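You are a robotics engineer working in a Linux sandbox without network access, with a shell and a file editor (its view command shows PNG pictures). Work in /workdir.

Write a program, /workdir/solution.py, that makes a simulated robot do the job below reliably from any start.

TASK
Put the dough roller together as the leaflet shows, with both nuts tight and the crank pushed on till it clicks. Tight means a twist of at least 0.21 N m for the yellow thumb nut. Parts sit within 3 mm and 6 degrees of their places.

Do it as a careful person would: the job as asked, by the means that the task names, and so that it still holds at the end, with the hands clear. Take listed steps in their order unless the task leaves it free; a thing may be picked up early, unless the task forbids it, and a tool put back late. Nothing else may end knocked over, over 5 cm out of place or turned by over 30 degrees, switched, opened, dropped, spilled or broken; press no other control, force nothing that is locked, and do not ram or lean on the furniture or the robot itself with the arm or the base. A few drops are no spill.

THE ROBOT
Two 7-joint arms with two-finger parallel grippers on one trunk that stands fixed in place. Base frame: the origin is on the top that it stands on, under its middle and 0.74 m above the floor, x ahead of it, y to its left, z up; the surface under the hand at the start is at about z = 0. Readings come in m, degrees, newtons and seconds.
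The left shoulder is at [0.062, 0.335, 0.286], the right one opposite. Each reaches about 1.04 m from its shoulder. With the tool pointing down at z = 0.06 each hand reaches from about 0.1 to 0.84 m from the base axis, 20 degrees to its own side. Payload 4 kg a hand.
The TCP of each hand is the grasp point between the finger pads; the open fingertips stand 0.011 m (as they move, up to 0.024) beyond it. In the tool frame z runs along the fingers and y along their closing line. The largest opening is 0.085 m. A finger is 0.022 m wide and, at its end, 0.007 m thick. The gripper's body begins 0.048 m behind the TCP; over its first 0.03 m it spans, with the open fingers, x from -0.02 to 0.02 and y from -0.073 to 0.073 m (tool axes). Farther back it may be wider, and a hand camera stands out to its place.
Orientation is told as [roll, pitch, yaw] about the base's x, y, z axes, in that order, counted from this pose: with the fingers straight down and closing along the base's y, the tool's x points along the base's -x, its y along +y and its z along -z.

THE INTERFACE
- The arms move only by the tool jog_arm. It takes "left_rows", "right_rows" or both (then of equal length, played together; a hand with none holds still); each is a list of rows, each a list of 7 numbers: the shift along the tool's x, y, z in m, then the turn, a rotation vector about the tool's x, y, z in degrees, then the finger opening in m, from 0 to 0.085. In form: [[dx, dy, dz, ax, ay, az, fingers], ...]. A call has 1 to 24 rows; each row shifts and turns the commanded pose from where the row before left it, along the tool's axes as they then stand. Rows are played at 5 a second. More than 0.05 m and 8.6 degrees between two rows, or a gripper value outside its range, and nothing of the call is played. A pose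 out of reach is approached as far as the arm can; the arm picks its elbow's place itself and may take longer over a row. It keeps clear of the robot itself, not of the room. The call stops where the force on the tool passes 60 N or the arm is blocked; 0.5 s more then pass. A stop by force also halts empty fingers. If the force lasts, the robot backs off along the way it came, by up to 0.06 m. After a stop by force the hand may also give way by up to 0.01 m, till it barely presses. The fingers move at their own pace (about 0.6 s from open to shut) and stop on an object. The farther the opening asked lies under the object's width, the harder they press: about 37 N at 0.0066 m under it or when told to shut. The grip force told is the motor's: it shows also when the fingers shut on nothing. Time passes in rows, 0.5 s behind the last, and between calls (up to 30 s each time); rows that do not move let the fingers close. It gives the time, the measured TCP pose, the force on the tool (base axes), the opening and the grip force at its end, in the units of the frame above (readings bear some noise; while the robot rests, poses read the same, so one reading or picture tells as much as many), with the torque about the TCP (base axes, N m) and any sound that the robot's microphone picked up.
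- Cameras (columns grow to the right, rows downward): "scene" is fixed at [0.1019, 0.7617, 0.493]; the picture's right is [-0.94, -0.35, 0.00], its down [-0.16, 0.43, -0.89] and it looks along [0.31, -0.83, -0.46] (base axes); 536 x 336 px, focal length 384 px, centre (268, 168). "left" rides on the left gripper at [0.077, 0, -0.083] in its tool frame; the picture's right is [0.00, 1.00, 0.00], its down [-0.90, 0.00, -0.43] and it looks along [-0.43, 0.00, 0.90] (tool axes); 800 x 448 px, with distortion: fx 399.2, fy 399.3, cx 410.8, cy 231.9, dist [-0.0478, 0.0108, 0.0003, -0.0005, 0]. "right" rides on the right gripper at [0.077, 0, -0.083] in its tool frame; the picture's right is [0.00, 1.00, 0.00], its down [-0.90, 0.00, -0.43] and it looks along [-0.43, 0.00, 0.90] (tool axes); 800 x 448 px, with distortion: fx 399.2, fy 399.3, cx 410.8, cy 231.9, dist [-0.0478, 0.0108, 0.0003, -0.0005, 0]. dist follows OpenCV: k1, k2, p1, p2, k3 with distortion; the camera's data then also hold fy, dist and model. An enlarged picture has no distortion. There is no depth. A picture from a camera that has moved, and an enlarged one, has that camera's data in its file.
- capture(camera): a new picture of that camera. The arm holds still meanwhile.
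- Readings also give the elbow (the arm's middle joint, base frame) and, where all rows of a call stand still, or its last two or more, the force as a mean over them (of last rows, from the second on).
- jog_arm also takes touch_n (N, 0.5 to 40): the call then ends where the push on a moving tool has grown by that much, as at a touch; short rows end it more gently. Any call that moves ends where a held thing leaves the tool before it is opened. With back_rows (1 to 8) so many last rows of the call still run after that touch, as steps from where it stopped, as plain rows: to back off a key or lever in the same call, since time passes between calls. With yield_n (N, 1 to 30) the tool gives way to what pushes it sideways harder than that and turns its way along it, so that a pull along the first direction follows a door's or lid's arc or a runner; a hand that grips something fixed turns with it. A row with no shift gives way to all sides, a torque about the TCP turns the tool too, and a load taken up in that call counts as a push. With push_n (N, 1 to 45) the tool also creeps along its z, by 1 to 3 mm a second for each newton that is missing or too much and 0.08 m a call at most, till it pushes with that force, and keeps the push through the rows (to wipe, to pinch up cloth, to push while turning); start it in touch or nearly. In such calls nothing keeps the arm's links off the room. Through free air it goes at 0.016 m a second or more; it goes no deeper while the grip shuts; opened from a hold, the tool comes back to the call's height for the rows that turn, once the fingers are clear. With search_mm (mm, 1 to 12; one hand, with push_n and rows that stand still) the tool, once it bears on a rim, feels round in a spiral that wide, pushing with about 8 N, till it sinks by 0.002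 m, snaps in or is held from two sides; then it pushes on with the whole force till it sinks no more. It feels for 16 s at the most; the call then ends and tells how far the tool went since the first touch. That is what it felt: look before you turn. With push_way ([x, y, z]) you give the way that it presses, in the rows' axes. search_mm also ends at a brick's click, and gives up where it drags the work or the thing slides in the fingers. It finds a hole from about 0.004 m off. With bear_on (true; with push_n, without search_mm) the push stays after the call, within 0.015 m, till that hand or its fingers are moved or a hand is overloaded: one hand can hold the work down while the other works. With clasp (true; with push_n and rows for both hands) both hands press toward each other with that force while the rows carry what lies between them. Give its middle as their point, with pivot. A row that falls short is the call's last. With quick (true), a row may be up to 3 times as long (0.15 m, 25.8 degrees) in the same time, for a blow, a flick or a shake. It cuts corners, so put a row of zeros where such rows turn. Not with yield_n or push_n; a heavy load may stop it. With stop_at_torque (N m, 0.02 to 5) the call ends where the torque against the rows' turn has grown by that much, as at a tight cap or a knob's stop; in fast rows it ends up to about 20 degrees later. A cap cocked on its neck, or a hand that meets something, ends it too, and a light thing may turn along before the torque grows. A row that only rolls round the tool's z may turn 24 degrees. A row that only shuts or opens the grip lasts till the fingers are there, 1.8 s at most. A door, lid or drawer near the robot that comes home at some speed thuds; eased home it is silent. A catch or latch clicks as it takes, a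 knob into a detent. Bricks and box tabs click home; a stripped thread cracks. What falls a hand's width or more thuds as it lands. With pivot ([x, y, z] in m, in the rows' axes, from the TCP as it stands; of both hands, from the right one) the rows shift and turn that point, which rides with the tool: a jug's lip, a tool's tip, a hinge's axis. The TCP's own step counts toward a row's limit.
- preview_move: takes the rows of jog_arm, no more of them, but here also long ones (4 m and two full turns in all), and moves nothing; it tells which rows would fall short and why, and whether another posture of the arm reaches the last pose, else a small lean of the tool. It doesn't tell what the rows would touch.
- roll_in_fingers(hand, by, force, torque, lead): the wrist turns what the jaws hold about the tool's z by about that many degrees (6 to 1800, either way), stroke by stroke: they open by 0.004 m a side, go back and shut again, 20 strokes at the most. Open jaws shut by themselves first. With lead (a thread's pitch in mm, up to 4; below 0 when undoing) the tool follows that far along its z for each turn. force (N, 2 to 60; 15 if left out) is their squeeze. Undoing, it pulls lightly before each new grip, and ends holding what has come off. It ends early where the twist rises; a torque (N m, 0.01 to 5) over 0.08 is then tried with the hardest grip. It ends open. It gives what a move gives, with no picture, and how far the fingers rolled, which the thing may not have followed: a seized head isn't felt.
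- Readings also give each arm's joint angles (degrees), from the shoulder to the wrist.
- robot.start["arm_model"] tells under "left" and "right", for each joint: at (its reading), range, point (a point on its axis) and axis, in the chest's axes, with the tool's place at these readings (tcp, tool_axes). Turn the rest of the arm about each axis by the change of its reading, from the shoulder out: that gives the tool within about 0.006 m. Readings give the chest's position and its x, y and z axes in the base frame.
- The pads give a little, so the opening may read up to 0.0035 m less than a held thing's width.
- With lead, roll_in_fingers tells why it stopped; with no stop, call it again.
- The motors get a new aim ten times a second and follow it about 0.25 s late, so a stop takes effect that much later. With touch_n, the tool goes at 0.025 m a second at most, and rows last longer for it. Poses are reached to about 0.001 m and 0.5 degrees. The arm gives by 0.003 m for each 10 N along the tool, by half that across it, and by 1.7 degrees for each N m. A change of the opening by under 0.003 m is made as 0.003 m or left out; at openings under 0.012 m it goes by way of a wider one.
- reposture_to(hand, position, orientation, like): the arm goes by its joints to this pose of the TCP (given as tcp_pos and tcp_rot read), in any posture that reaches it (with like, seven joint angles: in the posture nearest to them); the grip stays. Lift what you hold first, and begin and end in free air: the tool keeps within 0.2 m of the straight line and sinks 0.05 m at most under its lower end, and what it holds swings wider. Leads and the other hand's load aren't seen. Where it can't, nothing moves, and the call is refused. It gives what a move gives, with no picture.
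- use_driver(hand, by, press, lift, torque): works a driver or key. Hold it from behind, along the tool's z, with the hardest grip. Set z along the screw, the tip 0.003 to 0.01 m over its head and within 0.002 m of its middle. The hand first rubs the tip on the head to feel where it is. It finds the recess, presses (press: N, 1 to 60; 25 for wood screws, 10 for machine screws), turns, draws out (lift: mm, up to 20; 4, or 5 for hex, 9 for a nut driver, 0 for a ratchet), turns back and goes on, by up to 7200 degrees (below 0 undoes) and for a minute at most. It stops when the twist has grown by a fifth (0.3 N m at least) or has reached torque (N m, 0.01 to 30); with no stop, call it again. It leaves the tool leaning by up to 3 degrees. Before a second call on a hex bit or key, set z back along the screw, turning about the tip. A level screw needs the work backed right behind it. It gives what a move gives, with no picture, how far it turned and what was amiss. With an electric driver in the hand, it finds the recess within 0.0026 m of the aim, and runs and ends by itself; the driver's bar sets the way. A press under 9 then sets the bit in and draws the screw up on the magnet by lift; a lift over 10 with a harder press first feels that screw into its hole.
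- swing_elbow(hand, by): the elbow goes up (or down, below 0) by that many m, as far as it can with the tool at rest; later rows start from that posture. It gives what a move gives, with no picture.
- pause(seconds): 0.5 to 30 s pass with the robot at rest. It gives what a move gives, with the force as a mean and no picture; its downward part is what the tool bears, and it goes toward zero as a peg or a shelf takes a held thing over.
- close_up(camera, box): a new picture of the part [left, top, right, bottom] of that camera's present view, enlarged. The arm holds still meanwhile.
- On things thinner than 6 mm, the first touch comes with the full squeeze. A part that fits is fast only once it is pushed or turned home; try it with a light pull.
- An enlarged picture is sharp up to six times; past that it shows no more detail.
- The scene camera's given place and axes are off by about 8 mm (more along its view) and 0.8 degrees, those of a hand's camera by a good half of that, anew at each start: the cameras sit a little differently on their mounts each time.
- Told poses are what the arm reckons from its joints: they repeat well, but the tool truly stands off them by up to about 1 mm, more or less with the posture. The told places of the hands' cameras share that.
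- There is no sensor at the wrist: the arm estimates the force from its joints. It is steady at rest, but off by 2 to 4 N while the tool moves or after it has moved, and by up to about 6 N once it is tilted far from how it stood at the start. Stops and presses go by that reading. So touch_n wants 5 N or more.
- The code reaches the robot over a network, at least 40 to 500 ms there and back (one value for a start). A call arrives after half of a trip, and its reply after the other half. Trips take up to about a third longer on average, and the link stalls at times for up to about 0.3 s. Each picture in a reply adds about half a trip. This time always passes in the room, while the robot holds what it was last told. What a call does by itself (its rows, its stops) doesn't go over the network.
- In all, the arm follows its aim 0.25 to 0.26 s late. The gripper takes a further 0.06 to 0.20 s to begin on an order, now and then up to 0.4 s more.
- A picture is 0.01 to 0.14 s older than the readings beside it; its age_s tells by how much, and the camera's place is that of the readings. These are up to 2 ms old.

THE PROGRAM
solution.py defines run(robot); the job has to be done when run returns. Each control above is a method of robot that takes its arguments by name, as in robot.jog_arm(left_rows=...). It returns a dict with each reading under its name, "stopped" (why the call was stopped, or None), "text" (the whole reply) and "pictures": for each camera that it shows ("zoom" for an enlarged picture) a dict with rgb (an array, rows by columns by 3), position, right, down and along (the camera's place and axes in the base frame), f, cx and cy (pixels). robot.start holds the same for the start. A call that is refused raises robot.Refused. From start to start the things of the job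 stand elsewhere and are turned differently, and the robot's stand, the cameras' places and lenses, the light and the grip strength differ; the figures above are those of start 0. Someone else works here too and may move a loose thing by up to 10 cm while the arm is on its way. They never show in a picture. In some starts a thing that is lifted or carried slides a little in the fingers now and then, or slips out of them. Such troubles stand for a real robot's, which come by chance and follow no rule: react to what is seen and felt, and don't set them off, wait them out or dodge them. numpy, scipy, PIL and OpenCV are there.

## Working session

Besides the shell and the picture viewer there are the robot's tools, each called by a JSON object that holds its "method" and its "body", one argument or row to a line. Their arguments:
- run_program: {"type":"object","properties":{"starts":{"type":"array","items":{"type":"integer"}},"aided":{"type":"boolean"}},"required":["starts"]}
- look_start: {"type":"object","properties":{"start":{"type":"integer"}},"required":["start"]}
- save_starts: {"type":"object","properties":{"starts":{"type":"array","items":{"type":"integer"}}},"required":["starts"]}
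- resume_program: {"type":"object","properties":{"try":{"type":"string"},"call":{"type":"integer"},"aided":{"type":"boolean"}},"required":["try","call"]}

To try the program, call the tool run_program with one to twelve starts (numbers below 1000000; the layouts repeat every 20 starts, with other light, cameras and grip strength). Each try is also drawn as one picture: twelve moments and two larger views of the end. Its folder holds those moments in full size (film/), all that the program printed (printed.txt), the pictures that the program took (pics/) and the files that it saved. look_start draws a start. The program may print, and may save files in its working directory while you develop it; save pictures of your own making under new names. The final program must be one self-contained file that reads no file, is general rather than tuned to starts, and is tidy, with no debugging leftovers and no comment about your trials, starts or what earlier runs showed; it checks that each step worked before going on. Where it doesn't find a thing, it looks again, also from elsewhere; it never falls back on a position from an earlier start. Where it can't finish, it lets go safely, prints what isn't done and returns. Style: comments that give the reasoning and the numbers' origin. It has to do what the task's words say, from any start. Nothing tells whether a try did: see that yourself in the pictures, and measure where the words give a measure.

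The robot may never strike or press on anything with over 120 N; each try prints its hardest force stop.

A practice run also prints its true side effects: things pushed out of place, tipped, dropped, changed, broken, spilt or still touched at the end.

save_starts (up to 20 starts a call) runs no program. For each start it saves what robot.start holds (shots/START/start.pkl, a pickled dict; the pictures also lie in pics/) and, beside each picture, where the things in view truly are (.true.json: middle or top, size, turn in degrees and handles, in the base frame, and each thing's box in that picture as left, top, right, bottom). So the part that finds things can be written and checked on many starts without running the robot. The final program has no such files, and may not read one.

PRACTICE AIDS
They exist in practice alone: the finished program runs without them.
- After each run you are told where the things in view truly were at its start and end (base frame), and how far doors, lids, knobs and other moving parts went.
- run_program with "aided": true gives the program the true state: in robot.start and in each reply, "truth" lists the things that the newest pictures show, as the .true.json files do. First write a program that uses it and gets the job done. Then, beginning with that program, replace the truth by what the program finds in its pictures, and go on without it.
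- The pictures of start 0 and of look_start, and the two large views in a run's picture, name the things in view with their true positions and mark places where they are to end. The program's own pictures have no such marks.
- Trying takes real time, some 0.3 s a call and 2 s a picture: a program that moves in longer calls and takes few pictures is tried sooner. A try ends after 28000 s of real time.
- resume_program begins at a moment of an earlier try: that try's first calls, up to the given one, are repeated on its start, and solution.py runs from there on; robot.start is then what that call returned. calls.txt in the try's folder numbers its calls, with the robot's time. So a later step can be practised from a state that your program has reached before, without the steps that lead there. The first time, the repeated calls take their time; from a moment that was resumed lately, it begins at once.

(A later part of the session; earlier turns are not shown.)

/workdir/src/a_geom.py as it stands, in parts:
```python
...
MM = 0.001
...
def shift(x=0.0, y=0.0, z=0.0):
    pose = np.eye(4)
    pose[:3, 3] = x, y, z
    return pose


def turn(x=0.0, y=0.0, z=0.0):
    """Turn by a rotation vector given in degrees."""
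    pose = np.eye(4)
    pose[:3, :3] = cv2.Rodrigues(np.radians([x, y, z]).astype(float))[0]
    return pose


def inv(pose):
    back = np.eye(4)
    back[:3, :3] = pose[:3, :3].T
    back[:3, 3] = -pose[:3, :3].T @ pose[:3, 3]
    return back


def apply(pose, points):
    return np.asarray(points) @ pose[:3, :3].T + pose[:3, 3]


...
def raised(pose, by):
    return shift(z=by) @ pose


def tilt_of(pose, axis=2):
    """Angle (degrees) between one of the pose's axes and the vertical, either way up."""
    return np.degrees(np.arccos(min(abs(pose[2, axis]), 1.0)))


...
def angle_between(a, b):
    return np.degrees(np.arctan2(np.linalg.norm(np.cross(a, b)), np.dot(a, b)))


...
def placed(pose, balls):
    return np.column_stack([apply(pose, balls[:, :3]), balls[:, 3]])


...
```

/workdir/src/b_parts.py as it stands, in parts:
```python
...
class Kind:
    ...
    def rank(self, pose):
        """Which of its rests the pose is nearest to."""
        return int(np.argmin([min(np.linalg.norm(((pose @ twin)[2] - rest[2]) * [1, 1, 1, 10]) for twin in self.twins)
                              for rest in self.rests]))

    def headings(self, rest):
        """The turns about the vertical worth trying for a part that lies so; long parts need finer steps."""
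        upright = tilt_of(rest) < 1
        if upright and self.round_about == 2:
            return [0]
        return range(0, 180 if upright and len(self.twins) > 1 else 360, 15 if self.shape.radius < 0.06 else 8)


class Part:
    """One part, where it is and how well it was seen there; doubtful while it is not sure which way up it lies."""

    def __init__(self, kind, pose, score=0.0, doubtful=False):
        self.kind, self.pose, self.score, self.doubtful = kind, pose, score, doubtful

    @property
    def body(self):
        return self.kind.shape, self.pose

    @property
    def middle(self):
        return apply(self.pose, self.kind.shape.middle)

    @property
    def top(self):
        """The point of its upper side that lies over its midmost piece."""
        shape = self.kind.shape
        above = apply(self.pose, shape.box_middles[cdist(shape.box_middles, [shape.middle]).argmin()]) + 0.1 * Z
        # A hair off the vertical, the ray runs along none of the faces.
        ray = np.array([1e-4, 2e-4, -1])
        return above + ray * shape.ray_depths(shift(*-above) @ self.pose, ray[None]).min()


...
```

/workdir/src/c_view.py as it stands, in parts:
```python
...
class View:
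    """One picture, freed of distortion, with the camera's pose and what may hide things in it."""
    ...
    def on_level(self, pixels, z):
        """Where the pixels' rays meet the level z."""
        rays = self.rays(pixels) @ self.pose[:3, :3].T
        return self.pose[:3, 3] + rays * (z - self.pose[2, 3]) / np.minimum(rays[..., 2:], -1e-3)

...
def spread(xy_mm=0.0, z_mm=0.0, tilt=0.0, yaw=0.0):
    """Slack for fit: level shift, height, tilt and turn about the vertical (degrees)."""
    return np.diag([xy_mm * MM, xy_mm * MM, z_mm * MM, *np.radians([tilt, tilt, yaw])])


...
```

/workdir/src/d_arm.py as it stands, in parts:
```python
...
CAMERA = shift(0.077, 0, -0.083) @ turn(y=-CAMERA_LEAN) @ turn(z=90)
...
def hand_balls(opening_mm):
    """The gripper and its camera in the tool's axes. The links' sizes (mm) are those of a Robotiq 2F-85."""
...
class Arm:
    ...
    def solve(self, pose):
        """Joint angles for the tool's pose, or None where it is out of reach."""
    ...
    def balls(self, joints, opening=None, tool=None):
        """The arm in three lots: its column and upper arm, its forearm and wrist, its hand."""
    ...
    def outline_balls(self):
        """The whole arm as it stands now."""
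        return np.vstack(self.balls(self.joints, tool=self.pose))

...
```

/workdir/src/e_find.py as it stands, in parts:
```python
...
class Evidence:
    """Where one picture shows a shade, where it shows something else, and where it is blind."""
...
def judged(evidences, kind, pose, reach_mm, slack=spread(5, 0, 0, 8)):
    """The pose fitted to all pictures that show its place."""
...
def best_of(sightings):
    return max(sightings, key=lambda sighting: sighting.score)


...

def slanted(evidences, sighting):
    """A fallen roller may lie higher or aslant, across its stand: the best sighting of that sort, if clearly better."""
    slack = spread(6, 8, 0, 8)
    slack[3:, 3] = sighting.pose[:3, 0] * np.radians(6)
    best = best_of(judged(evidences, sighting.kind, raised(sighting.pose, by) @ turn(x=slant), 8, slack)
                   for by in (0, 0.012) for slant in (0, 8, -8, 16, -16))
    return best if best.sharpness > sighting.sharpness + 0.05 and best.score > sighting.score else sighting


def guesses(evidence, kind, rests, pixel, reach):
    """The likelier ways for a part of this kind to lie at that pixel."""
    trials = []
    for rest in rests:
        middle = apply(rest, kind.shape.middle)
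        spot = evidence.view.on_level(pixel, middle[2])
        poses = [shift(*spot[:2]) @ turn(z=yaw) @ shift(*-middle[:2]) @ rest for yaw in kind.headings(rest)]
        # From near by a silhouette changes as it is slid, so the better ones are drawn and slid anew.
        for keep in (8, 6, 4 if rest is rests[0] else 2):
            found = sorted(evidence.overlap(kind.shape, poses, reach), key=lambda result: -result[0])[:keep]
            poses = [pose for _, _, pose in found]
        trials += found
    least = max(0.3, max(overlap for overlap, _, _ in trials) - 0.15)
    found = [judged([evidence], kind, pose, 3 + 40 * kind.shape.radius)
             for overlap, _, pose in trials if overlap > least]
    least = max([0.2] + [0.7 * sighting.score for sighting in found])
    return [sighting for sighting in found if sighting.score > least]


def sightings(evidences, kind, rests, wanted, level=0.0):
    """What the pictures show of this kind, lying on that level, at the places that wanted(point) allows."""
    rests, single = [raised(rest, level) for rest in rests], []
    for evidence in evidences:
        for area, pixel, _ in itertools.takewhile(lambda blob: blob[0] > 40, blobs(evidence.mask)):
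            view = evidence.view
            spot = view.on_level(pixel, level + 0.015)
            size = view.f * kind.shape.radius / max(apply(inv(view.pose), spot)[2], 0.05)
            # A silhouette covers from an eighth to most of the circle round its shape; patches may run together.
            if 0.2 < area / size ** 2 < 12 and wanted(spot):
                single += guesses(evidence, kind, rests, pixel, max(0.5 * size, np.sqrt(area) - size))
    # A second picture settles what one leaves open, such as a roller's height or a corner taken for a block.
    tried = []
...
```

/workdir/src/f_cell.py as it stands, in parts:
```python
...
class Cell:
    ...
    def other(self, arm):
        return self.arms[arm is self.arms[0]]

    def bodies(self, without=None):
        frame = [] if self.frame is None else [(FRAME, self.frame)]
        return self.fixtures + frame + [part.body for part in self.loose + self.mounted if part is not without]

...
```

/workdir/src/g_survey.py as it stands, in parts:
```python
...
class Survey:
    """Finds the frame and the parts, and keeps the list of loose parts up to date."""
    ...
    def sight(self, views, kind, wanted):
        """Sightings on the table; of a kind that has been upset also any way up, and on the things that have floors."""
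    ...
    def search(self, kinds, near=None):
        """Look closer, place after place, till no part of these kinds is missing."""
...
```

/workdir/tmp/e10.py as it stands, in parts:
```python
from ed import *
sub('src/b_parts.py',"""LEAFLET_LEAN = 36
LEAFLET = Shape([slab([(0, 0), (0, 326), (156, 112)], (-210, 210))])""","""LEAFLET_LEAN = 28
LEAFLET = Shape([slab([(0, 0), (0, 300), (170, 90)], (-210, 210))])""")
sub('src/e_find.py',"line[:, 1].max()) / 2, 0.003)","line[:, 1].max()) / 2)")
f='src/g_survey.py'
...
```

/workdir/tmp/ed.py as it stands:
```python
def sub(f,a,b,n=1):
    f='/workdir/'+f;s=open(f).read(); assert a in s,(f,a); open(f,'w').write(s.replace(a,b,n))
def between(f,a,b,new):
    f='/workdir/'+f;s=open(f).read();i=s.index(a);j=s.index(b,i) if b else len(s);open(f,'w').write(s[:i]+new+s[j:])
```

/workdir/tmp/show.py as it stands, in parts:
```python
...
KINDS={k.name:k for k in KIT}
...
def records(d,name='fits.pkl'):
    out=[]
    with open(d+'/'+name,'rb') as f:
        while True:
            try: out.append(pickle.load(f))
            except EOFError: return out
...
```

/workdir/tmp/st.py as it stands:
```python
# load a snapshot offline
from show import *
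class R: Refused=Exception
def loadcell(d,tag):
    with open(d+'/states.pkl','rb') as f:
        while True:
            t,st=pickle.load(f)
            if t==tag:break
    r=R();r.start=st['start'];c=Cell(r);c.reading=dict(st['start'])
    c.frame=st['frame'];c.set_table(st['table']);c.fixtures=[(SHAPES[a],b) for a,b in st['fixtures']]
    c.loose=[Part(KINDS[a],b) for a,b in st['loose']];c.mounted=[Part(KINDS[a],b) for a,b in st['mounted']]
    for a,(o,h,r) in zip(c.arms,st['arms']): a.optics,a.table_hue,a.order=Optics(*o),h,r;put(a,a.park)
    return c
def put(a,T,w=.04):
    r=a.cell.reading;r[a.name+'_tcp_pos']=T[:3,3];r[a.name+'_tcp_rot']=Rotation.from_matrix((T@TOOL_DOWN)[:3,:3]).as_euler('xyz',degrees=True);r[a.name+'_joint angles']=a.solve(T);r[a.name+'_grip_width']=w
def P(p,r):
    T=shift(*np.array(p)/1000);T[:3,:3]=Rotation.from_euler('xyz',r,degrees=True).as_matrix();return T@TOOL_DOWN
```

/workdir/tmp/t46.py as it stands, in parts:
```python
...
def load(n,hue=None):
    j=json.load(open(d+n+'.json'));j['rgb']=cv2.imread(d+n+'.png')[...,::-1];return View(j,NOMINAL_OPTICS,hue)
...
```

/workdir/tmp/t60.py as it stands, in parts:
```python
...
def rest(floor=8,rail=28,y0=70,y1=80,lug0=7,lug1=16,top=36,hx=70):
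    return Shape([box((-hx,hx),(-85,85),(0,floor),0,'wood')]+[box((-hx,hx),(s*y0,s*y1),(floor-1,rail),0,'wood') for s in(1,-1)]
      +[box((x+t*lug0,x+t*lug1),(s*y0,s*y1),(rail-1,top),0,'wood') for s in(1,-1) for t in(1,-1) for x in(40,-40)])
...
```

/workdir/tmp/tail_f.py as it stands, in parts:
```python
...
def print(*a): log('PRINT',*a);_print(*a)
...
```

View /workdir/tmp/a.png

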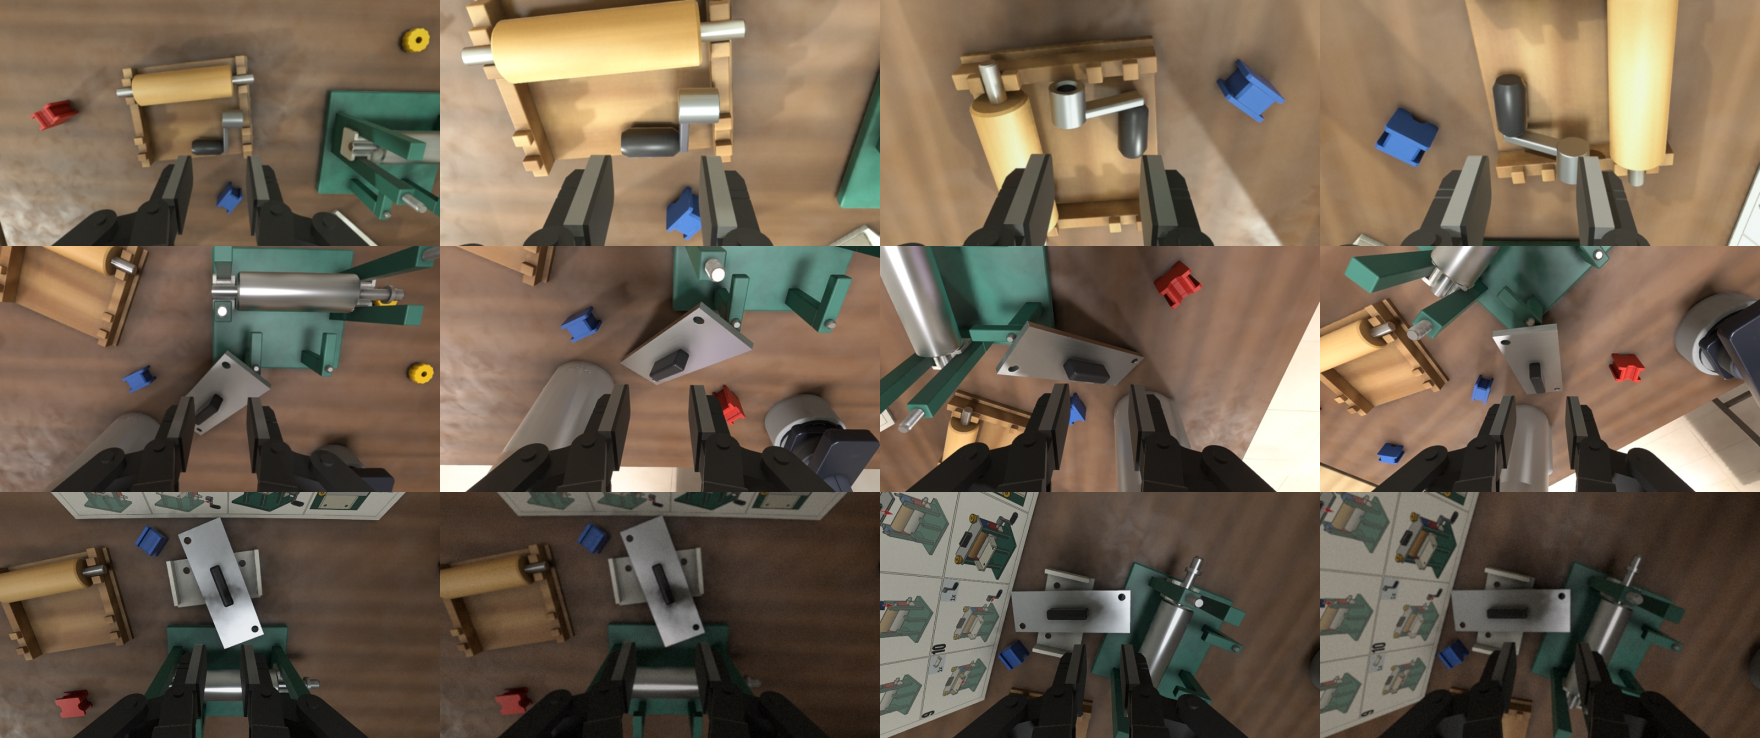

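```bash
cd /workdir && cat runs/035_start121/pics/815_zoom.json | head -c 600; echo; cd tmp && python3 - <<'E'
from ed import *
between('src/e_find.py','def slanted(','def guesses(','''def slanted(evidences, sighting):
    """A fallen roller may lie higher or aslant, across its stand: the best sighting of that sort, if clearly better."""
    slack = spread(6, 8, 0, 8)
    slack[3:, 3] = sighting.pose[:3, 0] * np.radians(6)
    best = best_of(judged(evidences, sighting.kind, raised(sighting.pose, by) @ turn(x=slant), 8, slack)
                   for by in (0, 0.012) for slant in (0, 8, -8, 16, -16))
    return best if best.sharpness > sighting.sharpness + 0.05 and best.score > sighting.score else sighting


def located(evidences, shape, poses):
    """(mean overlap, pose), the best first. Each picture gives the ray on which a pose's silhouette fits it best, and
    the pose is moved to where those rays meet."""
    results = []
    for pose, *found in zip(poses, *(evidence.overlap(shape, poses, 90) for evidence in evidences)):
        middle = apply(pose, shape.middle)
        normal, pull = 0.001 * np.eye(3), np.zeros(3)
        for evidence, (overlap, _, slid) in zip(evidences, found):
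            eye = evidence.view.pose[:3, 3]
            ray = apply(slid, shape.middle) - eye
            across = overlap * (np.eye(3) - np.outer(ray, ray) / (ray @ ray))
            normal, pull = normal + across, pull + across @ (eye - middle)
        results.append((np.mean([overlap for overlap, _, _ in found]), shift(*np.linalg.solve(normal, pull)) @ pose))
    return sorted(results, key=lambda result: -result[0])


def propped(evidences, kind, spot):
    """The best sighting of a part near the spot that may be propped on something, at any height and slant. From the
    flat poses that fit best, it is tipped step by step for as long as its silhouettes fit better."""
    shape, found = kind.shape, []
    flat = [pose for rest in kind.rests for pose in kind.poses_at(spot, rest)]
    for _, pose in located(evidences, shape, flat)[:6]:
        for angle in (16, 16, 12, 8, 8, 4):
            middle = shift(*apply(pose, shape.middle))
            turns = [np.zeros(3), *np.eye(3) * angle, *np.eye(3) * -angle]
            pose = located(evidences, shape, [middle @ turn(*by) @ inv(middle) @ pose for by in turns])[0][1]
        found.append(judged(evidences, kind, pose, 5, spread(4, 4, 6, 6)))
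    return best_of(found)


''')
sub('src/e_find.py','''        middle = apply(rest, kind.shape.middle)
        spot = evidence.view.on_level(pixel, middle[2])
        poses = [shift(*spot[:2]) @ turn(z=yaw) @ shift(*-middle[:2]) @ rest for yaw in kind.headings(rest)]
''','''        poses = kind.poses_at(evidence.view.on_level(pixel, apply(rest, kind.shape.middle)[2]), rest)
''')
between('src/b_parts.py','    def headings(self, rest):','\n\nclass Part','''    def poses_at(self, spot, rest):
        """The rest brought to that spot, at the headings worth trying; long parts need finer steps."""
        upright = tilt_of(rest) < 1
        yaws = range(0, 180 if upright and len(self.twins) > 1 else 360, 15 if self.shape.radius < 0.06 else 8)
        return [shift(*spot[:2]) @ turn(z=yaw) @ shift(*-apply(rest, self.shape.middle)[:2]) @ rest
                for yaw in ([0] if upright and self.round_about == 2 else yaws)]
''')
E
cd .. && grep -n "headings" src/*.py; cat > tmp/t63.py <<'E'
# the three close views of each examination in a practice log: flat fit against free fit
from st import *
import re,time
def exams(d):
    L=open(d+'/log.txt').read().split('\n');P=[p for p in sorted(glob.glob(d+'/pics/*.png'),key=lambda f:int(os.path.basename(f).split('_')[0])) if not os.path.basename(p).startswith('000')]
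    R=[r for r in records(d) if r['tag']=='notice'];k=0;shots=[];w={'l':.085,'r':.085};snap='s0'
    for i,l in enumerate(L):
        if m:=re.match(r'SNAP (\w+)',l): snap=m[1]
        if m:=re.match(r'  #\d+ t\d+ \w+ ([lr]) .* w ([\d.]+) ',l): w[m[1]]=float(m[2])/1000
        if m:=re.match(r"  #(\d+) (capture|close_up) \{'camera': '(\w)",l): shots.append((int(m[1]),m[2],m[3],w[m[3]],P[k]));k+=1
        if m:=re.match(r'EXAMINE ([a-z ]+) \[(.*?)\]',l):
            s=[x for x in shots[-3:] if x[1]=='close_up'];shots=[]
            if not s: continue
            tr=[t for t in L[i+1:i+4] if t.startswith('    TRUTH')];mid=np.array(m[2].split(),float)/1000
            tr=[(np.array(eval(re.search(r'\[.*?\]',t)[0])),t.split(']')[1]) for t in tr]
            tr=min(tr,key=lambda t:np.linalg.norm(t[0]-mid),default=None)
            yield KINDS[m[1]],mid,s,[r for r in R if r['n']<s[0][0]][-1],snap,tr
def setup(d,kind,mid,s,rec,snap):
    c=loadcell(d,snap);c.loose=[Part(KINDS[a],b) for a,b in rec['bodies']]
    c.loose=[p for p in c.loose if not(p.kind is kind and np.linalg.norm(p.middle-mid)<.03)];views=[]
    for n,_,h,w,f in s:
        arm=c.arms[h=='r'];p=json.load(open(f[:-3]+'json'));p['rgb']=cv2.imread(f)[...,::-1]
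        v=View(p,arm.optics,arm.table_hue);T=v.told@inv(CAMERA);J=arm.solve(T)
        B=np.vstack([np.vstack(arm.balls(J,w,T)) if J is not None else placed(T,hand_balls(round(w/MM))),c.other(arm).outline_balls()])
        v.robot=B[np.linalg.norm(B[:,:3]-v.told[:3,3],axis=1)>B[:,3]+.02];views.append(v)
    return c,views
if __name__=='__main__':
  for d in sys.argv[1:]:
    for kind,mid,s,rec,snap,tr in exams(d):
        c,views=setup(d,kind,mid,s,rec,snap);S=Survey(c);S.upset.add(kind);r=kind.shape.radius
        f=S.sight(views,kind,lambda spot:np.linalg.norm((spot-mid)[:2])<r+.02);t0=time.process_time()
        b=propped([Evidence(v,kind.shade,c.bodies()) for v in views],kind,mid)
        def show(x): 
            m=apply(x.pose,kind.shape.middle);rest=kind.rests[kind.rank(x.pose)];tilt=min(angle_between((x.pose@t)[2,:3],rest[2,:3]) for t in kind.twins)
            return f'{x.score:.2f}/{x.sharpness:.2f} z{m[2]*1000:.0f} t{tilt:.0f} '+(f'err{np.linalg.norm(m-tr[0])*1000:.0f}' if tr else '')
        print(d[-3:],s[0][0],kind.name[:5],len(views),'| flat',show(best_of(f)) if f else '-','| free',show(b),'| true',(f'z{tr[0][2]*1000:.0f}',tr[1]) if tr else '',f'{time.process_time()-t0:.0f}s',flush=True)
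E
(python3 tmp/t63.py runs/035_start120 runs/035_start123 > tmp/o1.txt 2>&1 & python3 tmp/t63.py runs/035_start121 runs/035_start122 > tmp/o2.txt 2>&1; wait; cat tmp/o1.txt tmp/o2.txt | tr -d "()'," | cut -c1-130)
```

```text
{"position": [0.4804, 0.1119, 0.2428], "right": [-0.0017, -1.0, -0.0017], "down": [-0.8484, 0.0005, 0.5295], "along": [-0.5295, 0.0023, -0.8484], "f": 639.8, "cx": 412.6, "cy": 200.0, "age_s": 0.047}
src/b_parts.py:160:        """The rest brought to that spot, at the headings worth trying; long parts need finer steps."""
120 189 red b 3 | flat 0.82/0.77 z20 t0 err0 | free 0.82/0.77 z20 t0 err0 | true z20  -161.0 90 2s
120 228 red b 3 | flat 0.83/0.78 z21 t0 err1 | free 0.84/0.81 z22 t0 err1 | true z21  -60.0 180 2s
120 287 blue  3 | flat 0.68/0.73 z23 t0  | free 0.70/0.78 z23 t0  | true  2s
120 353 red b 3 | flat 0.67/0.59 z35 t0 err1 | free 0.80/0.86 z37 t0 err1 | true z36  43.0 180 2s
120 369 red b 3 | flat 0.79/0.70 z12 t0 err1 | free 0.80/0.71 z12 t0 err1 | true z12  -49.0 90 2s
120 413 red b 3 | flat 0.82/0.75 z21 t0 err1 | free 0.85/0.81 z22 t0 err2 | true z21  90.0 180 2s
120 476 thumb 3 | flat 0.74/0.65 z17 t0 err0 | free 0.74/0.65 z17 t1 err0 | true z17  35.0 0 1s
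120 539 thumb 3 | flat 0.68/0.59 z15 t0 err1 | free 0.70/0.64 z15 t13 err1 | true z15  -116.0 90 1s
120 572 thumb 3 | flat 0.74/0.63 z9 t0 err1 | free 0.74/0.63 z9 t3 err1 | true z9  -115.0 0 1s
120 623 thumb 3 | flat 0.69/0.61 z9 t0  | free 0.49/0.30 z8 t27  | true  1s
120 665 thumb 3 | flat 0.73/0.61 z15 t0 err1 | free 0.77/0.67 z15 t10 err1 | true z15  -153.0 90 1s
120 704 thumb 3 | flat 0.73/0.64 z9 t0 err0 | free 0.73/0.63 z9 t3 err1 | true z9  -81.0 0 1s
123 208 red b 3 | flat 0.67/0.75 z29 t0 err1 | free 0.69/0.79 z29 t0 err1 | true z29  76.0 0 2s
123 293 woode 3 | flat 0.47/0.36 z34 t0 err6 | free 0.76/0.75 z27 t22 err2 | true z28  116.0 82 1s
123 348 blue  3 | flat 0.76/0.76 z23 t0 err2 | free 0.78/0.77 z22 t0 err2 | true z23  2.0 0 2s
123 405 top p 3 | flat - | free 0.54/0.41 z64 t31 err4 | true z60  -37.0 33 1s
123 417 top p 3 | flat - | free 0.55/0.43 z59 t34 err1 | true z60  -37.0 33 1s
123 432 top p 3 | flat - | free 0.44/0.35 z62 t34 err4 | true z60  -37.0 33 1s
123 454 top p 3 | flat - | free 0.45/0.33 z63 t34 err7 | true z60  -37.0 33 1s
123 466 top p 3 | flat - | free 0.48/0.37 z67 t34 err9 | true z60  -37.0 33 1s
123 499 top p 3 | flat - | free 0.41/0.32 z62 t34 err5 | true z60  -37.0 33 1s
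123 532 top p 3 | flat - | free 0.30/0.17 z50 t35 err12 | true z60  -37.0 33 1s
123 618 top p 3 | flat - | free 0.17/0.13 z34 t28 err390 | true z60  -37.0 33 1s
123 642 top p 3 | flat 0.30/0.19 z17 t0 err383 | free 0.24/0.16 z59 t30 err381 | true z60  -37.0 33 1s
123 686 top p 3 | flat - | free 0.20/0.26 z16 t6 err402 | true z60  -37.0 33 1s
123 722 top p 3 | flat - | free 0.14/0.25 z7 t19 err434 | true z60  -37.0 33 1s
123 757 top p 3 | flat - | free 0.00/0.00 z26 t8 err483 | true z60  -37.0 33 1s
123 822 crank 3 | flat 0.45/0.46 z12 t0 err1 | free 0.49/0.55 z12 t6 err1 | true z12  -130.0 89 1s
121 178 red b 3 | flat 0.75/0.62 z20 t0 err1 | free 0.76/0.63 z19 t0 err1 | true z20  -178.0 90 2s
121 221 red b 3 | flat 0.82/0.76 z21 t0 err1 | free 0.82/0.78 z21 t0 err1 | true z21  90.0 180 2s
121 253 red b 3 | flat 0.81/0.74 z12 t0 err1 | free 0.82/0.75 z12 t0 err1 | true z12  -100.0 90 2s
121 291 red b 3 | flat 0.83/0.78 z21 t0 err1 | free 0.83/0.78 z22 t0 err1 | true z21  -121.0 0 2s
121 345 thumb 3 | flat 0.64/0.51 z17 t0 err1 | free 0.50/0.32 z17 t36 err3 | true z17  -10.0 0 1s
121 435 red b 3 | flat 0.83/0.76 z12 t0 err1 | free 0.83/0.77 z12 t0 err1 | true z12  -18.0 90 2s
121 481 red b 3 | flat 0.83/0.76 z21 t0 err1 | free 0.87/0.85 z22 t0 err1 | true z21  -90.0 0 2s
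121 543 blue  3 | flat 0.82/0.73 z12 t0 err1 | free 0.87/0.84 z12 t0 err0 | true z12  29.0 90 2s
121 584 blue  3 | flat 0.82/0.77 z15 t0 err1 | free 0.82/0.78 z15 t0 err1 | true z15  -90.0 0 2s
121 616 blue  3 | flat 0.77/0.65 z12 t0 err1 | free 0.83/0.75 z11 t1 err1 | true z12  83.0 90 2s
121 652 blue  3 | flat 0.72/0.58 z18 t0 err1 | free 0.77/0.65 z17 t0 err1 | true z18  -102.0 90 2s
121 692 blue  3 | flat 0.86/0.82 z15 t0 err1 | free 0.88/0.84 z14 t0 err1 | true z15  -90.0 0 2s
121 754 crank 3 | flat - | free 0.46/0.55 z29 t24 err1 | true z30  -179.0 89 2s
121 766 crank 3 | flat - | free 0.46/0.55 z29 t24 err1 | true z30  -179.0 89 2s
121 896 crank 3 | flat - | free 0.19/0.12 z-8 t45 err462 | true z30  -179.0 89 2s
121 948 crank 3 | flat - | free 0.21/0.14 z9 t19 err435 | true z30  -179.0 89 1s
121 1001 crank 3 | flat - | free 0.19/0.12 z-4 t27 err435 | true z30  -179.0 89 1s
121 1052 crank 3 | flat - | free 0.21/0.14 z12 t31 err429 | true z30  -179.0 89 1s
121 1105 crank 3 | flat - | free 0.18/0.10 z7 t42 err432 | true z30  -179.0 89 1s
121 1161 crank 3 | flat - | free 0.20/0.13 z-4 t23 err459 | true z30  -179.0 89 2s
121 1293 crank 3 | flat - | free 0.00/0.00 z130 t44 err274 | true z30  -179.0 89 1s
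121 1425 crank 3 | flat - | free 0.00/0.00 z128 t36 err279 | true z30  -179.0 89 1s
121 1575 crank 3 | flat - | free 0.28/0.20 z53 t54 err85 | true z30  -179.0 89 1s
121 1734 thumb 3 | flat 0.74/0.63 z9 t0 err1 | free 0.75/0.66 z9 t3 err1 | true z9  -12.0 0 1s
121 1745 thumb 3 | flat 0.73/0.61 z9 t0 err1 | free 0.77/0.67 z10 t2 err1 | true z9  31.0 0 1s
121 1782 thumb 3 | flat 0.72/0.66 z15 t0 err1 | free 0.65/0.52 z15 t10 err2 | true z15  -44.0 0 1s
122 110 white 3 | flat 0.45/0.53 z13 t0 err1 | free 0.34/0.24 z16 t32 err5 | true z13  -154.0 0 1s
122 216 red b 3 | flat 0.75/0.64 z12 t0 err0 | free 0.75/0.64 z12 t0 err0 | true z12  -92.0 90 2s
122 287 red b 3 | flat 0.72/0.63 z26 t0 err1 | free 0.72/0.64 z26 t0 err1 | true z26  -156.0 90 2s
122 313 red b 3 | flat 0.76/0.71 z26 t0 err0 | free 0.79/0.76 z26 t0 err1 | true z26  -156.0 90 2s
122 349 red b 3 | flat 0.80/0.74 z21 t0  | free 0.81/0.75 z22 t0  | true  2s
122 405 blue  3 | flat 0.70/0.65 z26 t0 err0 | free 0.72/0.67 z26 t1 err0 | true z26  -138.0 90 2s
122 438 blue  3 | flat 0.83/0.80 z15 t0 err1 | free 0.84/0.81 z14 t0 err1 | true z15  30.0 0 2s
122 633 thumb 2 | flat 0.74/0.63 z9 t0 err1 | free 0.76/0.66 z9 t3 err1 | true z9  169.0 0 0s
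122 786 thumb 2 | flat 0.75/0.65 z9 t0 err1 | free 0.55/0.34 z14 t31 err6 | true z9  169.0 0 0s
122 939 thumb 2 | flat 0.72/0.60 z9 t0 err1 | free 0.71/0.59 z9 t5 err1 | true z9  169.0 0 0s
122 1092 thumb 2 | flat 0.75/0.65 z9 t0 err1 | free 0.76/0.67 z9 t3 err1 | true z9  169.0 0 0s
122 1246 thumb 2 | flat 0.74/0.64 z9 t0 err1 | free 0.55/0.35 z14 t35 err6 | true z9  169.0 0 0s
122 1400 thumb 2 | flat 0.74/0.63 z9 t0 err1 | free 0.74/0.64 z9 t3 err1 | true z9  169.0 0 0s
122 1553 thumb 2 | flat 0.74/0.63 z9 t0 err1 | free 0.74/0.63 z9 t3 err1 | true z9  169.0 0 0s
122 1707 thumb 2 | flat 0.76/0.65 z9 t0 err1 | free 0.76/0.67 z9 t2 err1 | true z9  169.0 0 0s
122 1861 thumb 2 | flat 0.75/0.65 z9 t0 err0 | free 0.74/0.64 z9 t4 err0 | true z9  169.0 0 0s
122 2015 thumb 2 | flat 0.73/0.62 z9 t0 err1 | free 0.74/0.63 z9 t3 err1 | true z9  169.0 0 0s
122 2169 thumb 2 | flat 0.74/0.64 z9 t0 err1 | free 0.73/0.63 z9 t4 err1 | true z9  169.0 0 0s
122 2323 thumb 2 | flat 0.74/0.64 z9 t0 err1 | free 0.75/0.64 z9 t3 err1 | true z9  169.0 0 0s
122 2375 top p 3 | flat - | free 0.33/0.23 z-6 t42 err53 | true z24  -158.0 5 1s
122 2388 top p 3 | flat 0.27/0.28 z17 t0 err49 | free 0.34/0.22 z1 t41 err47 | true z24  -158.0 5 1s
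122 2406 top p 3 | flat 0.32/0.28 z17 t0 err14 | free 0.30/0.18 z10 t19 err45 | true z25  -151.0 5 1s
122 2433 top p 3 | flat 0.30/0.39 z17 t0 err8 | free 0.44/0.84 z27 t5 err2 | true z25  -151.0 5 1s
122 2453 top p 3 | flat 0.35/0.31 z17 t0 err6 | free 0.38/0.29 z16 t12 err7 | true z21  -133.0 0 1s
122 2498 top p 3 | flat 0.32/0.31 z17 t0 err4 | free 0.43/0.63 z23 t1 err3 | true z21  -133.0 0 1s
```

```bash
cd /workdir && ls src bak | head -80 && wc -l src/*.py && cmp solution.py bak/final_034.py && echo same
```

```text
bak:
ctx4a
ctx5a
ctx6_start.py
ctx6a
ctx7a
ctx8a
ctx8b
ctx8c
ctx9a
final_027.py
final_034.py

src:
a_geom.py
b_parts.py
c_view.py
d_arm.py
e_find.py
f_cell.py
g_survey.py
h_plan.py
i_hand.py
j_job.py
   190 src/a_geom.py
   276 src/b_parts.py
   281 src/c_view.py
   236 src/d_arm.py
   294 src/e_find.py
   169 src/f_cell.py
   230 src/g_survey.py
   216 src/h_plan.py
   410 src/i_hand.py
    66 src/j_job.py
  2368 total
same
```

```bash
cd /workdir && cat src/g_survey.py
```

```text
# ---------------------------------------------------------------- keeping track of the things

KIT = collections.Counter(step.kind for step in STEPS)


def overlapping(part, other):
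    """Two parts cannot be in one place: true where either reaches 3 mm into the other's boxes, seen from above."""
    def reaches(a, b):
        points = apply(a.pose, a.kind.balls[:, :3])
        points[:, 2] += b.middle[2] - a.middle[2]
        return b.kind.shape.distance(b.pose, np.vstack([points, [*a.middle[:2], b.middle[2]]])).min() < -3 * MM

    return np.linalg.norm(part.middle[:2] - other.middle[:2]) < 0.015 or reaches(part, other) or reaches(other, part)


class Survey:
    """Finds the frame and the parts, and keeps the list of loose parts up to date."""

    def __init__(self, cell):
        self.cell = cell
        # Kinds of which a part has fallen or gone missing, and so may lie any way up.
        self.upset = set()
        # For each kind: where a part of it last went out of sight, and where one seemed to lie but did not.
        self.last_seen, self.mirages = {}, collections.defaultdict(list)

    def look_from(self, arm, poses, points=None):
        """Pictures from those of the poses that the arm can get to."""
        for pose in poses:
            joints = arm.solve(pose)
            if joints is not None:
                self.cell.take_turn(arm)
                gap = self.cell.gap(arm, joints, self.cell.bodies(), self.cell.other(arm).outline_balls())
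                if gap > 0.015 and self.cell.reach(arm, pose):
                    yield arm.look(points)

    def begin(self):
        cell = self.cell
        cell.unfold()
        # Two pictures from half a metre cover an arm's half of the table, from the arm's foot to the far wall.
        views = {}
        for arm in cell.arms:
            y = arm.side * 0.25
            poses = [vantage([0.40, y, 0], 0.55, 180, 90), vantage([0.12, y, 0], 0.52, 180, 70)]
            views[arm] = list(self.look_from(arm, poses))
            arm.table_hue = table_hue(views[arm])
            for view in views[arm]:
                view.table_hue = arm.table_hue
        limits = table_limits(sum(views.values(), []))
        # Toward the robot the floor has the table's colour; the table ends with the mast's foot.
        limits[0, 0] = -0.08
        cell.set_table(limits)
        leaflet = None
        for arm, y in zip(itertools.cycle(cell.arms[::-1]), (0, 0, -0.12, 0.12)):
            for view in self.look_from(arm, [vantage([0.42, y, 0], 0.5, 180, 82)]):
                views[arm].append(view)
                cell.frame = find_frame(view) if cell.frame is None else cell.frame
                leaflet = find_leaflet(view) if leaflet is None else leaflet
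            if cell.frame is not None and leaflet is not None:
                break
        else:
            raise Trouble('the frame or the leaflet is not to be seen')
        cell.fixtures.append((LEAFLET, leaflet))
        for arm in cell.arms[::-1]:
            self.calibrate(arm)
            for view in views[arm]:
                view.correct(arm.optics)
        views = sum(views.values(), [])
        # Any strip of the leaflet that its model leaves uncovered could pass for a white block.
        cell.fixtures[-1] = LEAFLET, fit(views, LEAFLET, leaflet, spread(6, 0, 0, 1.5), 12)[0]
        self.notice(views)
        self.search(list(KIT))
        rollers = [part.pose for part in cell.loose if part.kind in ROLLERS and part.kind.rank(part.pose) == 0]
        if len(rollers) == 2:
            middle = (rollers[0][:2, 3] + rollers[1][:2, 3]) / 2
            cell.fixtures.append((ROLLER_REST, shift(*middle) @ turn(z=heading(rollers[0]))))

    def calibrate(self, arm):
        """Look at the frame from all round: that shows how the camera truly sits on the hand."""
        cell = self.cell
        bearing = np.degrees(np.arctan2(*(cell.frame[:3, 3] - arm.shoulder)[1::-1]))
        poses = [vantage(apply(cell.frame, [0.01, 0, 0.12]), 0.3, bearing + azimuth, elevation)
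                 for azimuth, elevation in ((90, 64.5), (180, 64.5), (180, 90), (180, 52), (270, 64.5))]
        views = list(self.look_from(arm, poses, apply(cell.frame, FRAME.corners)))
        fits = [(view, *fit([view], FRAME, cell.frame, spread(10, 8, 1, 1), 16)) for view in views]
        fits = [(view, pose) for view, pose, quality in fits if quality > 0.5]
        if len(fits) < 3:
            raise Trouble(f'the {arm.name} camera does not see the frame well')
        arm.optics, place, _ = calibrate([view for view, _ in fits], FRAME, [pose for _, pose in fits])
        cell.move_frame(place)

    def check_frame(self):
        """Find the frame anew, in case it has been moved."""
        cell = self.cell
        poses = [vantage(cell.frame[:3, 3], 0.5, azimuth, 80) for azimuth in (180, 120, 240)]
        for arm in cell.arms[::-1]:
            for view in self.look_from(arm, poses):
                if (pose := find_frame(view, cell.assembly())) is not None:
                    return cell.move_frame(pose)
        raise Trouble('the frame is not to be seen')

    def missing(self, kind):
        cell = self.cell
        known = cell.loose + cell.mounted + [arm.load for arm in cell.arms if arm.load]
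        return KIT[kind] - sum(part.kind is kind for part in known)

    def notice(self, views, target=None):
        """Check the loose parts that these pictures should show, and take up those that are new in them.

        The target is checked even if the fingers hide most of it."""
        cell, confirmed = self.cell, []
        for part in list(cell.loose):
            evidences = [Evidence(view, part.kind.shade, cell.bodies(part)) for view in views if view.faces(*part.body)]
            if any(evidence.shows(*part.body, 0.33 if part is target else 0.6) for evidence in evidences):
                if confirms(sighting := rejudged(evidences, part.kind, part.pose)):
                    confirmed.append(part)
                    # A poor glimpse must not spoil what a better picture has shown.
                    if part is target or sighting.score > part.score - 0.1:
                        part.pose, part.score = sighting.pose, sighting.score
                else:
                    cell.loose.remove(part)
                    if part is target or not part.doubtful:
                        self.lose_sight(part.kind, part.middle)
        found = [sighting for kind in KIT if self.missing(kind) or any(part.kind is kind for part in cell.loose)
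                 for sighting in self.sight(views, kind, functools.partial(self.believable, kind))]
        for score, _, kind, pose in sorted(found, key=lambda sighting: -sighting.score):
            new = Part(kind, pose, score, kind in self.upset)
            # A fallen part may lie on another; that is believed where their colours cannot be mistaken for each other.
            rivals = [part for part in cell.loose if kind not in self.upset or akin(kind.shade, part.kind.shade)]
            if any(overlapping(new, part) for part in rivals):
                continue
            if not self.missing(kind):
                # One more than the kit has: then one that is out of sight has been moved here, by 10 cm at the most.
                moved = [part for part in cell.loose if part.kind is kind and part not in confirmed
                         and np.linalg.norm(part.middle - new.middle) < 0.12]
                if score < 0.5 or not moved:
                    continue
                cell.loose.remove(moved[0])
            cell.loose.append(new)
            confirmed.append(new)

    def lose_sight(self, kind, place):
        """A part that vanishes once has most likely been moved; from the second time on, its sightings are doubted."""
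        if kind in self.last_seen:
            self.upset.add(kind)
        self.last_seen[kind] = place

    def believable(self, kind, spot):
        """On the table, and not where a close look has twice shown nothing."""
        strikes = sum(np.linalg.norm((spot - mirage)[:2]) < 0.03 for mirage in self.mirages[kind])
        return self.cell.on_table(spot) and strikes < 2

    def still_there(self, view, part):
        evidence = Evidence(view, part.kind.shade, self.cell.bodies(part))
        if not evidence.shows(*part.body):
            return True
        sighting = rejudged([evidence], part.kind, part.pose)
        return confirms(sighting) and part.kind.same(sighting.pose, part.pose, 0.004, 6)

    def sight(self, views, kind, wanted):
        """Sightings on the table; of a kind that has been upset also any way up, and on the things that have floors."""
        bodies = self.cell.bodies()
        evidences = [Evidence(view, kind.shade, bodies) for view in views]
        if kind not in self.upset:
            return sightings(evidences, kind, kind.rests[:1], wanted)
        found = sightings(evidences, kind, kind.rests, wanted)
        for shape, pose in bodies:
            if shape in FLOORS:
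                found += sightings(evidences, kind, kind.rests[kind in ROLLERS:],
                                   lambda spot: wanted(spot) and shape.spans(pose, spot),
                                   pose[2, 3] + FLOORS[shape] * MM)
        return found

    def examine(self, part):
        """Settle which way up a part lies, with enlarged pictures from three sides."""
        cell, kind, middle, radius = self.cell, part.kind, part.middle, part.kind.shape.radius
        poses = [vantage(middle, 0.22 + radius, azimuth, 58) for azimuth in (180, 90, 270, 135, 225, 45, 315, 0)]
        views = []
        for arm in sorted(cell.arms, key=lambda arm: -arm.side * middle[1]):
            views += itertools.islice(self.look_from(arm, poses, cube(middle, radius + 0.015)), 3 - len(views))
        cell.loose.remove(part)
        self.upset.add(kind)
        if found := self.sight(views, kind, lambda spot: np.linalg.norm((spot - middle)[:2]) < radius + 0.02):
            best = best_of(found)
            if kind in ROLLERS:
                best = slanted([Evidence(view, kind.shade, cell.bodies()) for view in views], best)
            cell.loose.append(Part(kind, best.pose, best.score))
        else:
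            self.mirages[kind].append(middle)

    def parts(self, kind):
        """The loose parts of a kind, after a search for any that is missing."""
        self.mirages.clear()
        for _ in range(12):
            self.search([kind], self.last_seen.get(kind))
            doubtful = [part for part in self.cell.loose if part.kind is kind and part.doubtful]
            for part in doubtful:
                self.examine(part)
            if not doubtful or not self.missing(kind):
                break
        return [part for part in self.cell.loose if part.kind is kind]

    def search(self, kinds, near=None):
        """Look closer, place after place, till no part of these kinds is missing."""
        cell = self.cell
        stations = []
        for arm in cell.arms:
            side = arm.side
            # Round the arm's foot and by the mast first: they hide most from above.
            for (x, y), azimuth, elevation in (((0.08, 0.5), 120, 62), ((0.08, 0.03), 215, 65), ((0.1, 0.2), 250, 70),
                                               ((0.25, 0.1), 180, 80), ((0.25, 0.42), 180, 80),
                                               ((0.45, 0.1), 180, 80), ((0.45, 0.42), 180, 80)):
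                spot = np.array([x, side * y, 0])
                stations.append((arm, spot, vantage(spot, 0.42, side * azimuth, elevation)))
        if near is not None:
            stations = [(arm, near, vantage(near * [1, 1, 0], 0.33, azimuth, 75)) for azimuth in (180, 110, 250)
                        for arm in cell.arms if arm.side * near[1] > -0.15] + stations
            stations.sort(key=lambda station: np.linalg.norm(station[1] - near))
        for afresh in (False, True):
            if afresh and any(map(self.missing, kinds)):
                # It may lie another way up, or have been taken for something else: so all is surveyed anew.
                self.upset.update(filter(self.missing, kinds))
                cell.loose.clear()
                kinds = list(KIT)
            for arm, _, pose in stations:
                if not any(map(self.missing, kinds)):
                    return
                for view in self.look_from(arm, [pose]):
                    self.notice([view])
```

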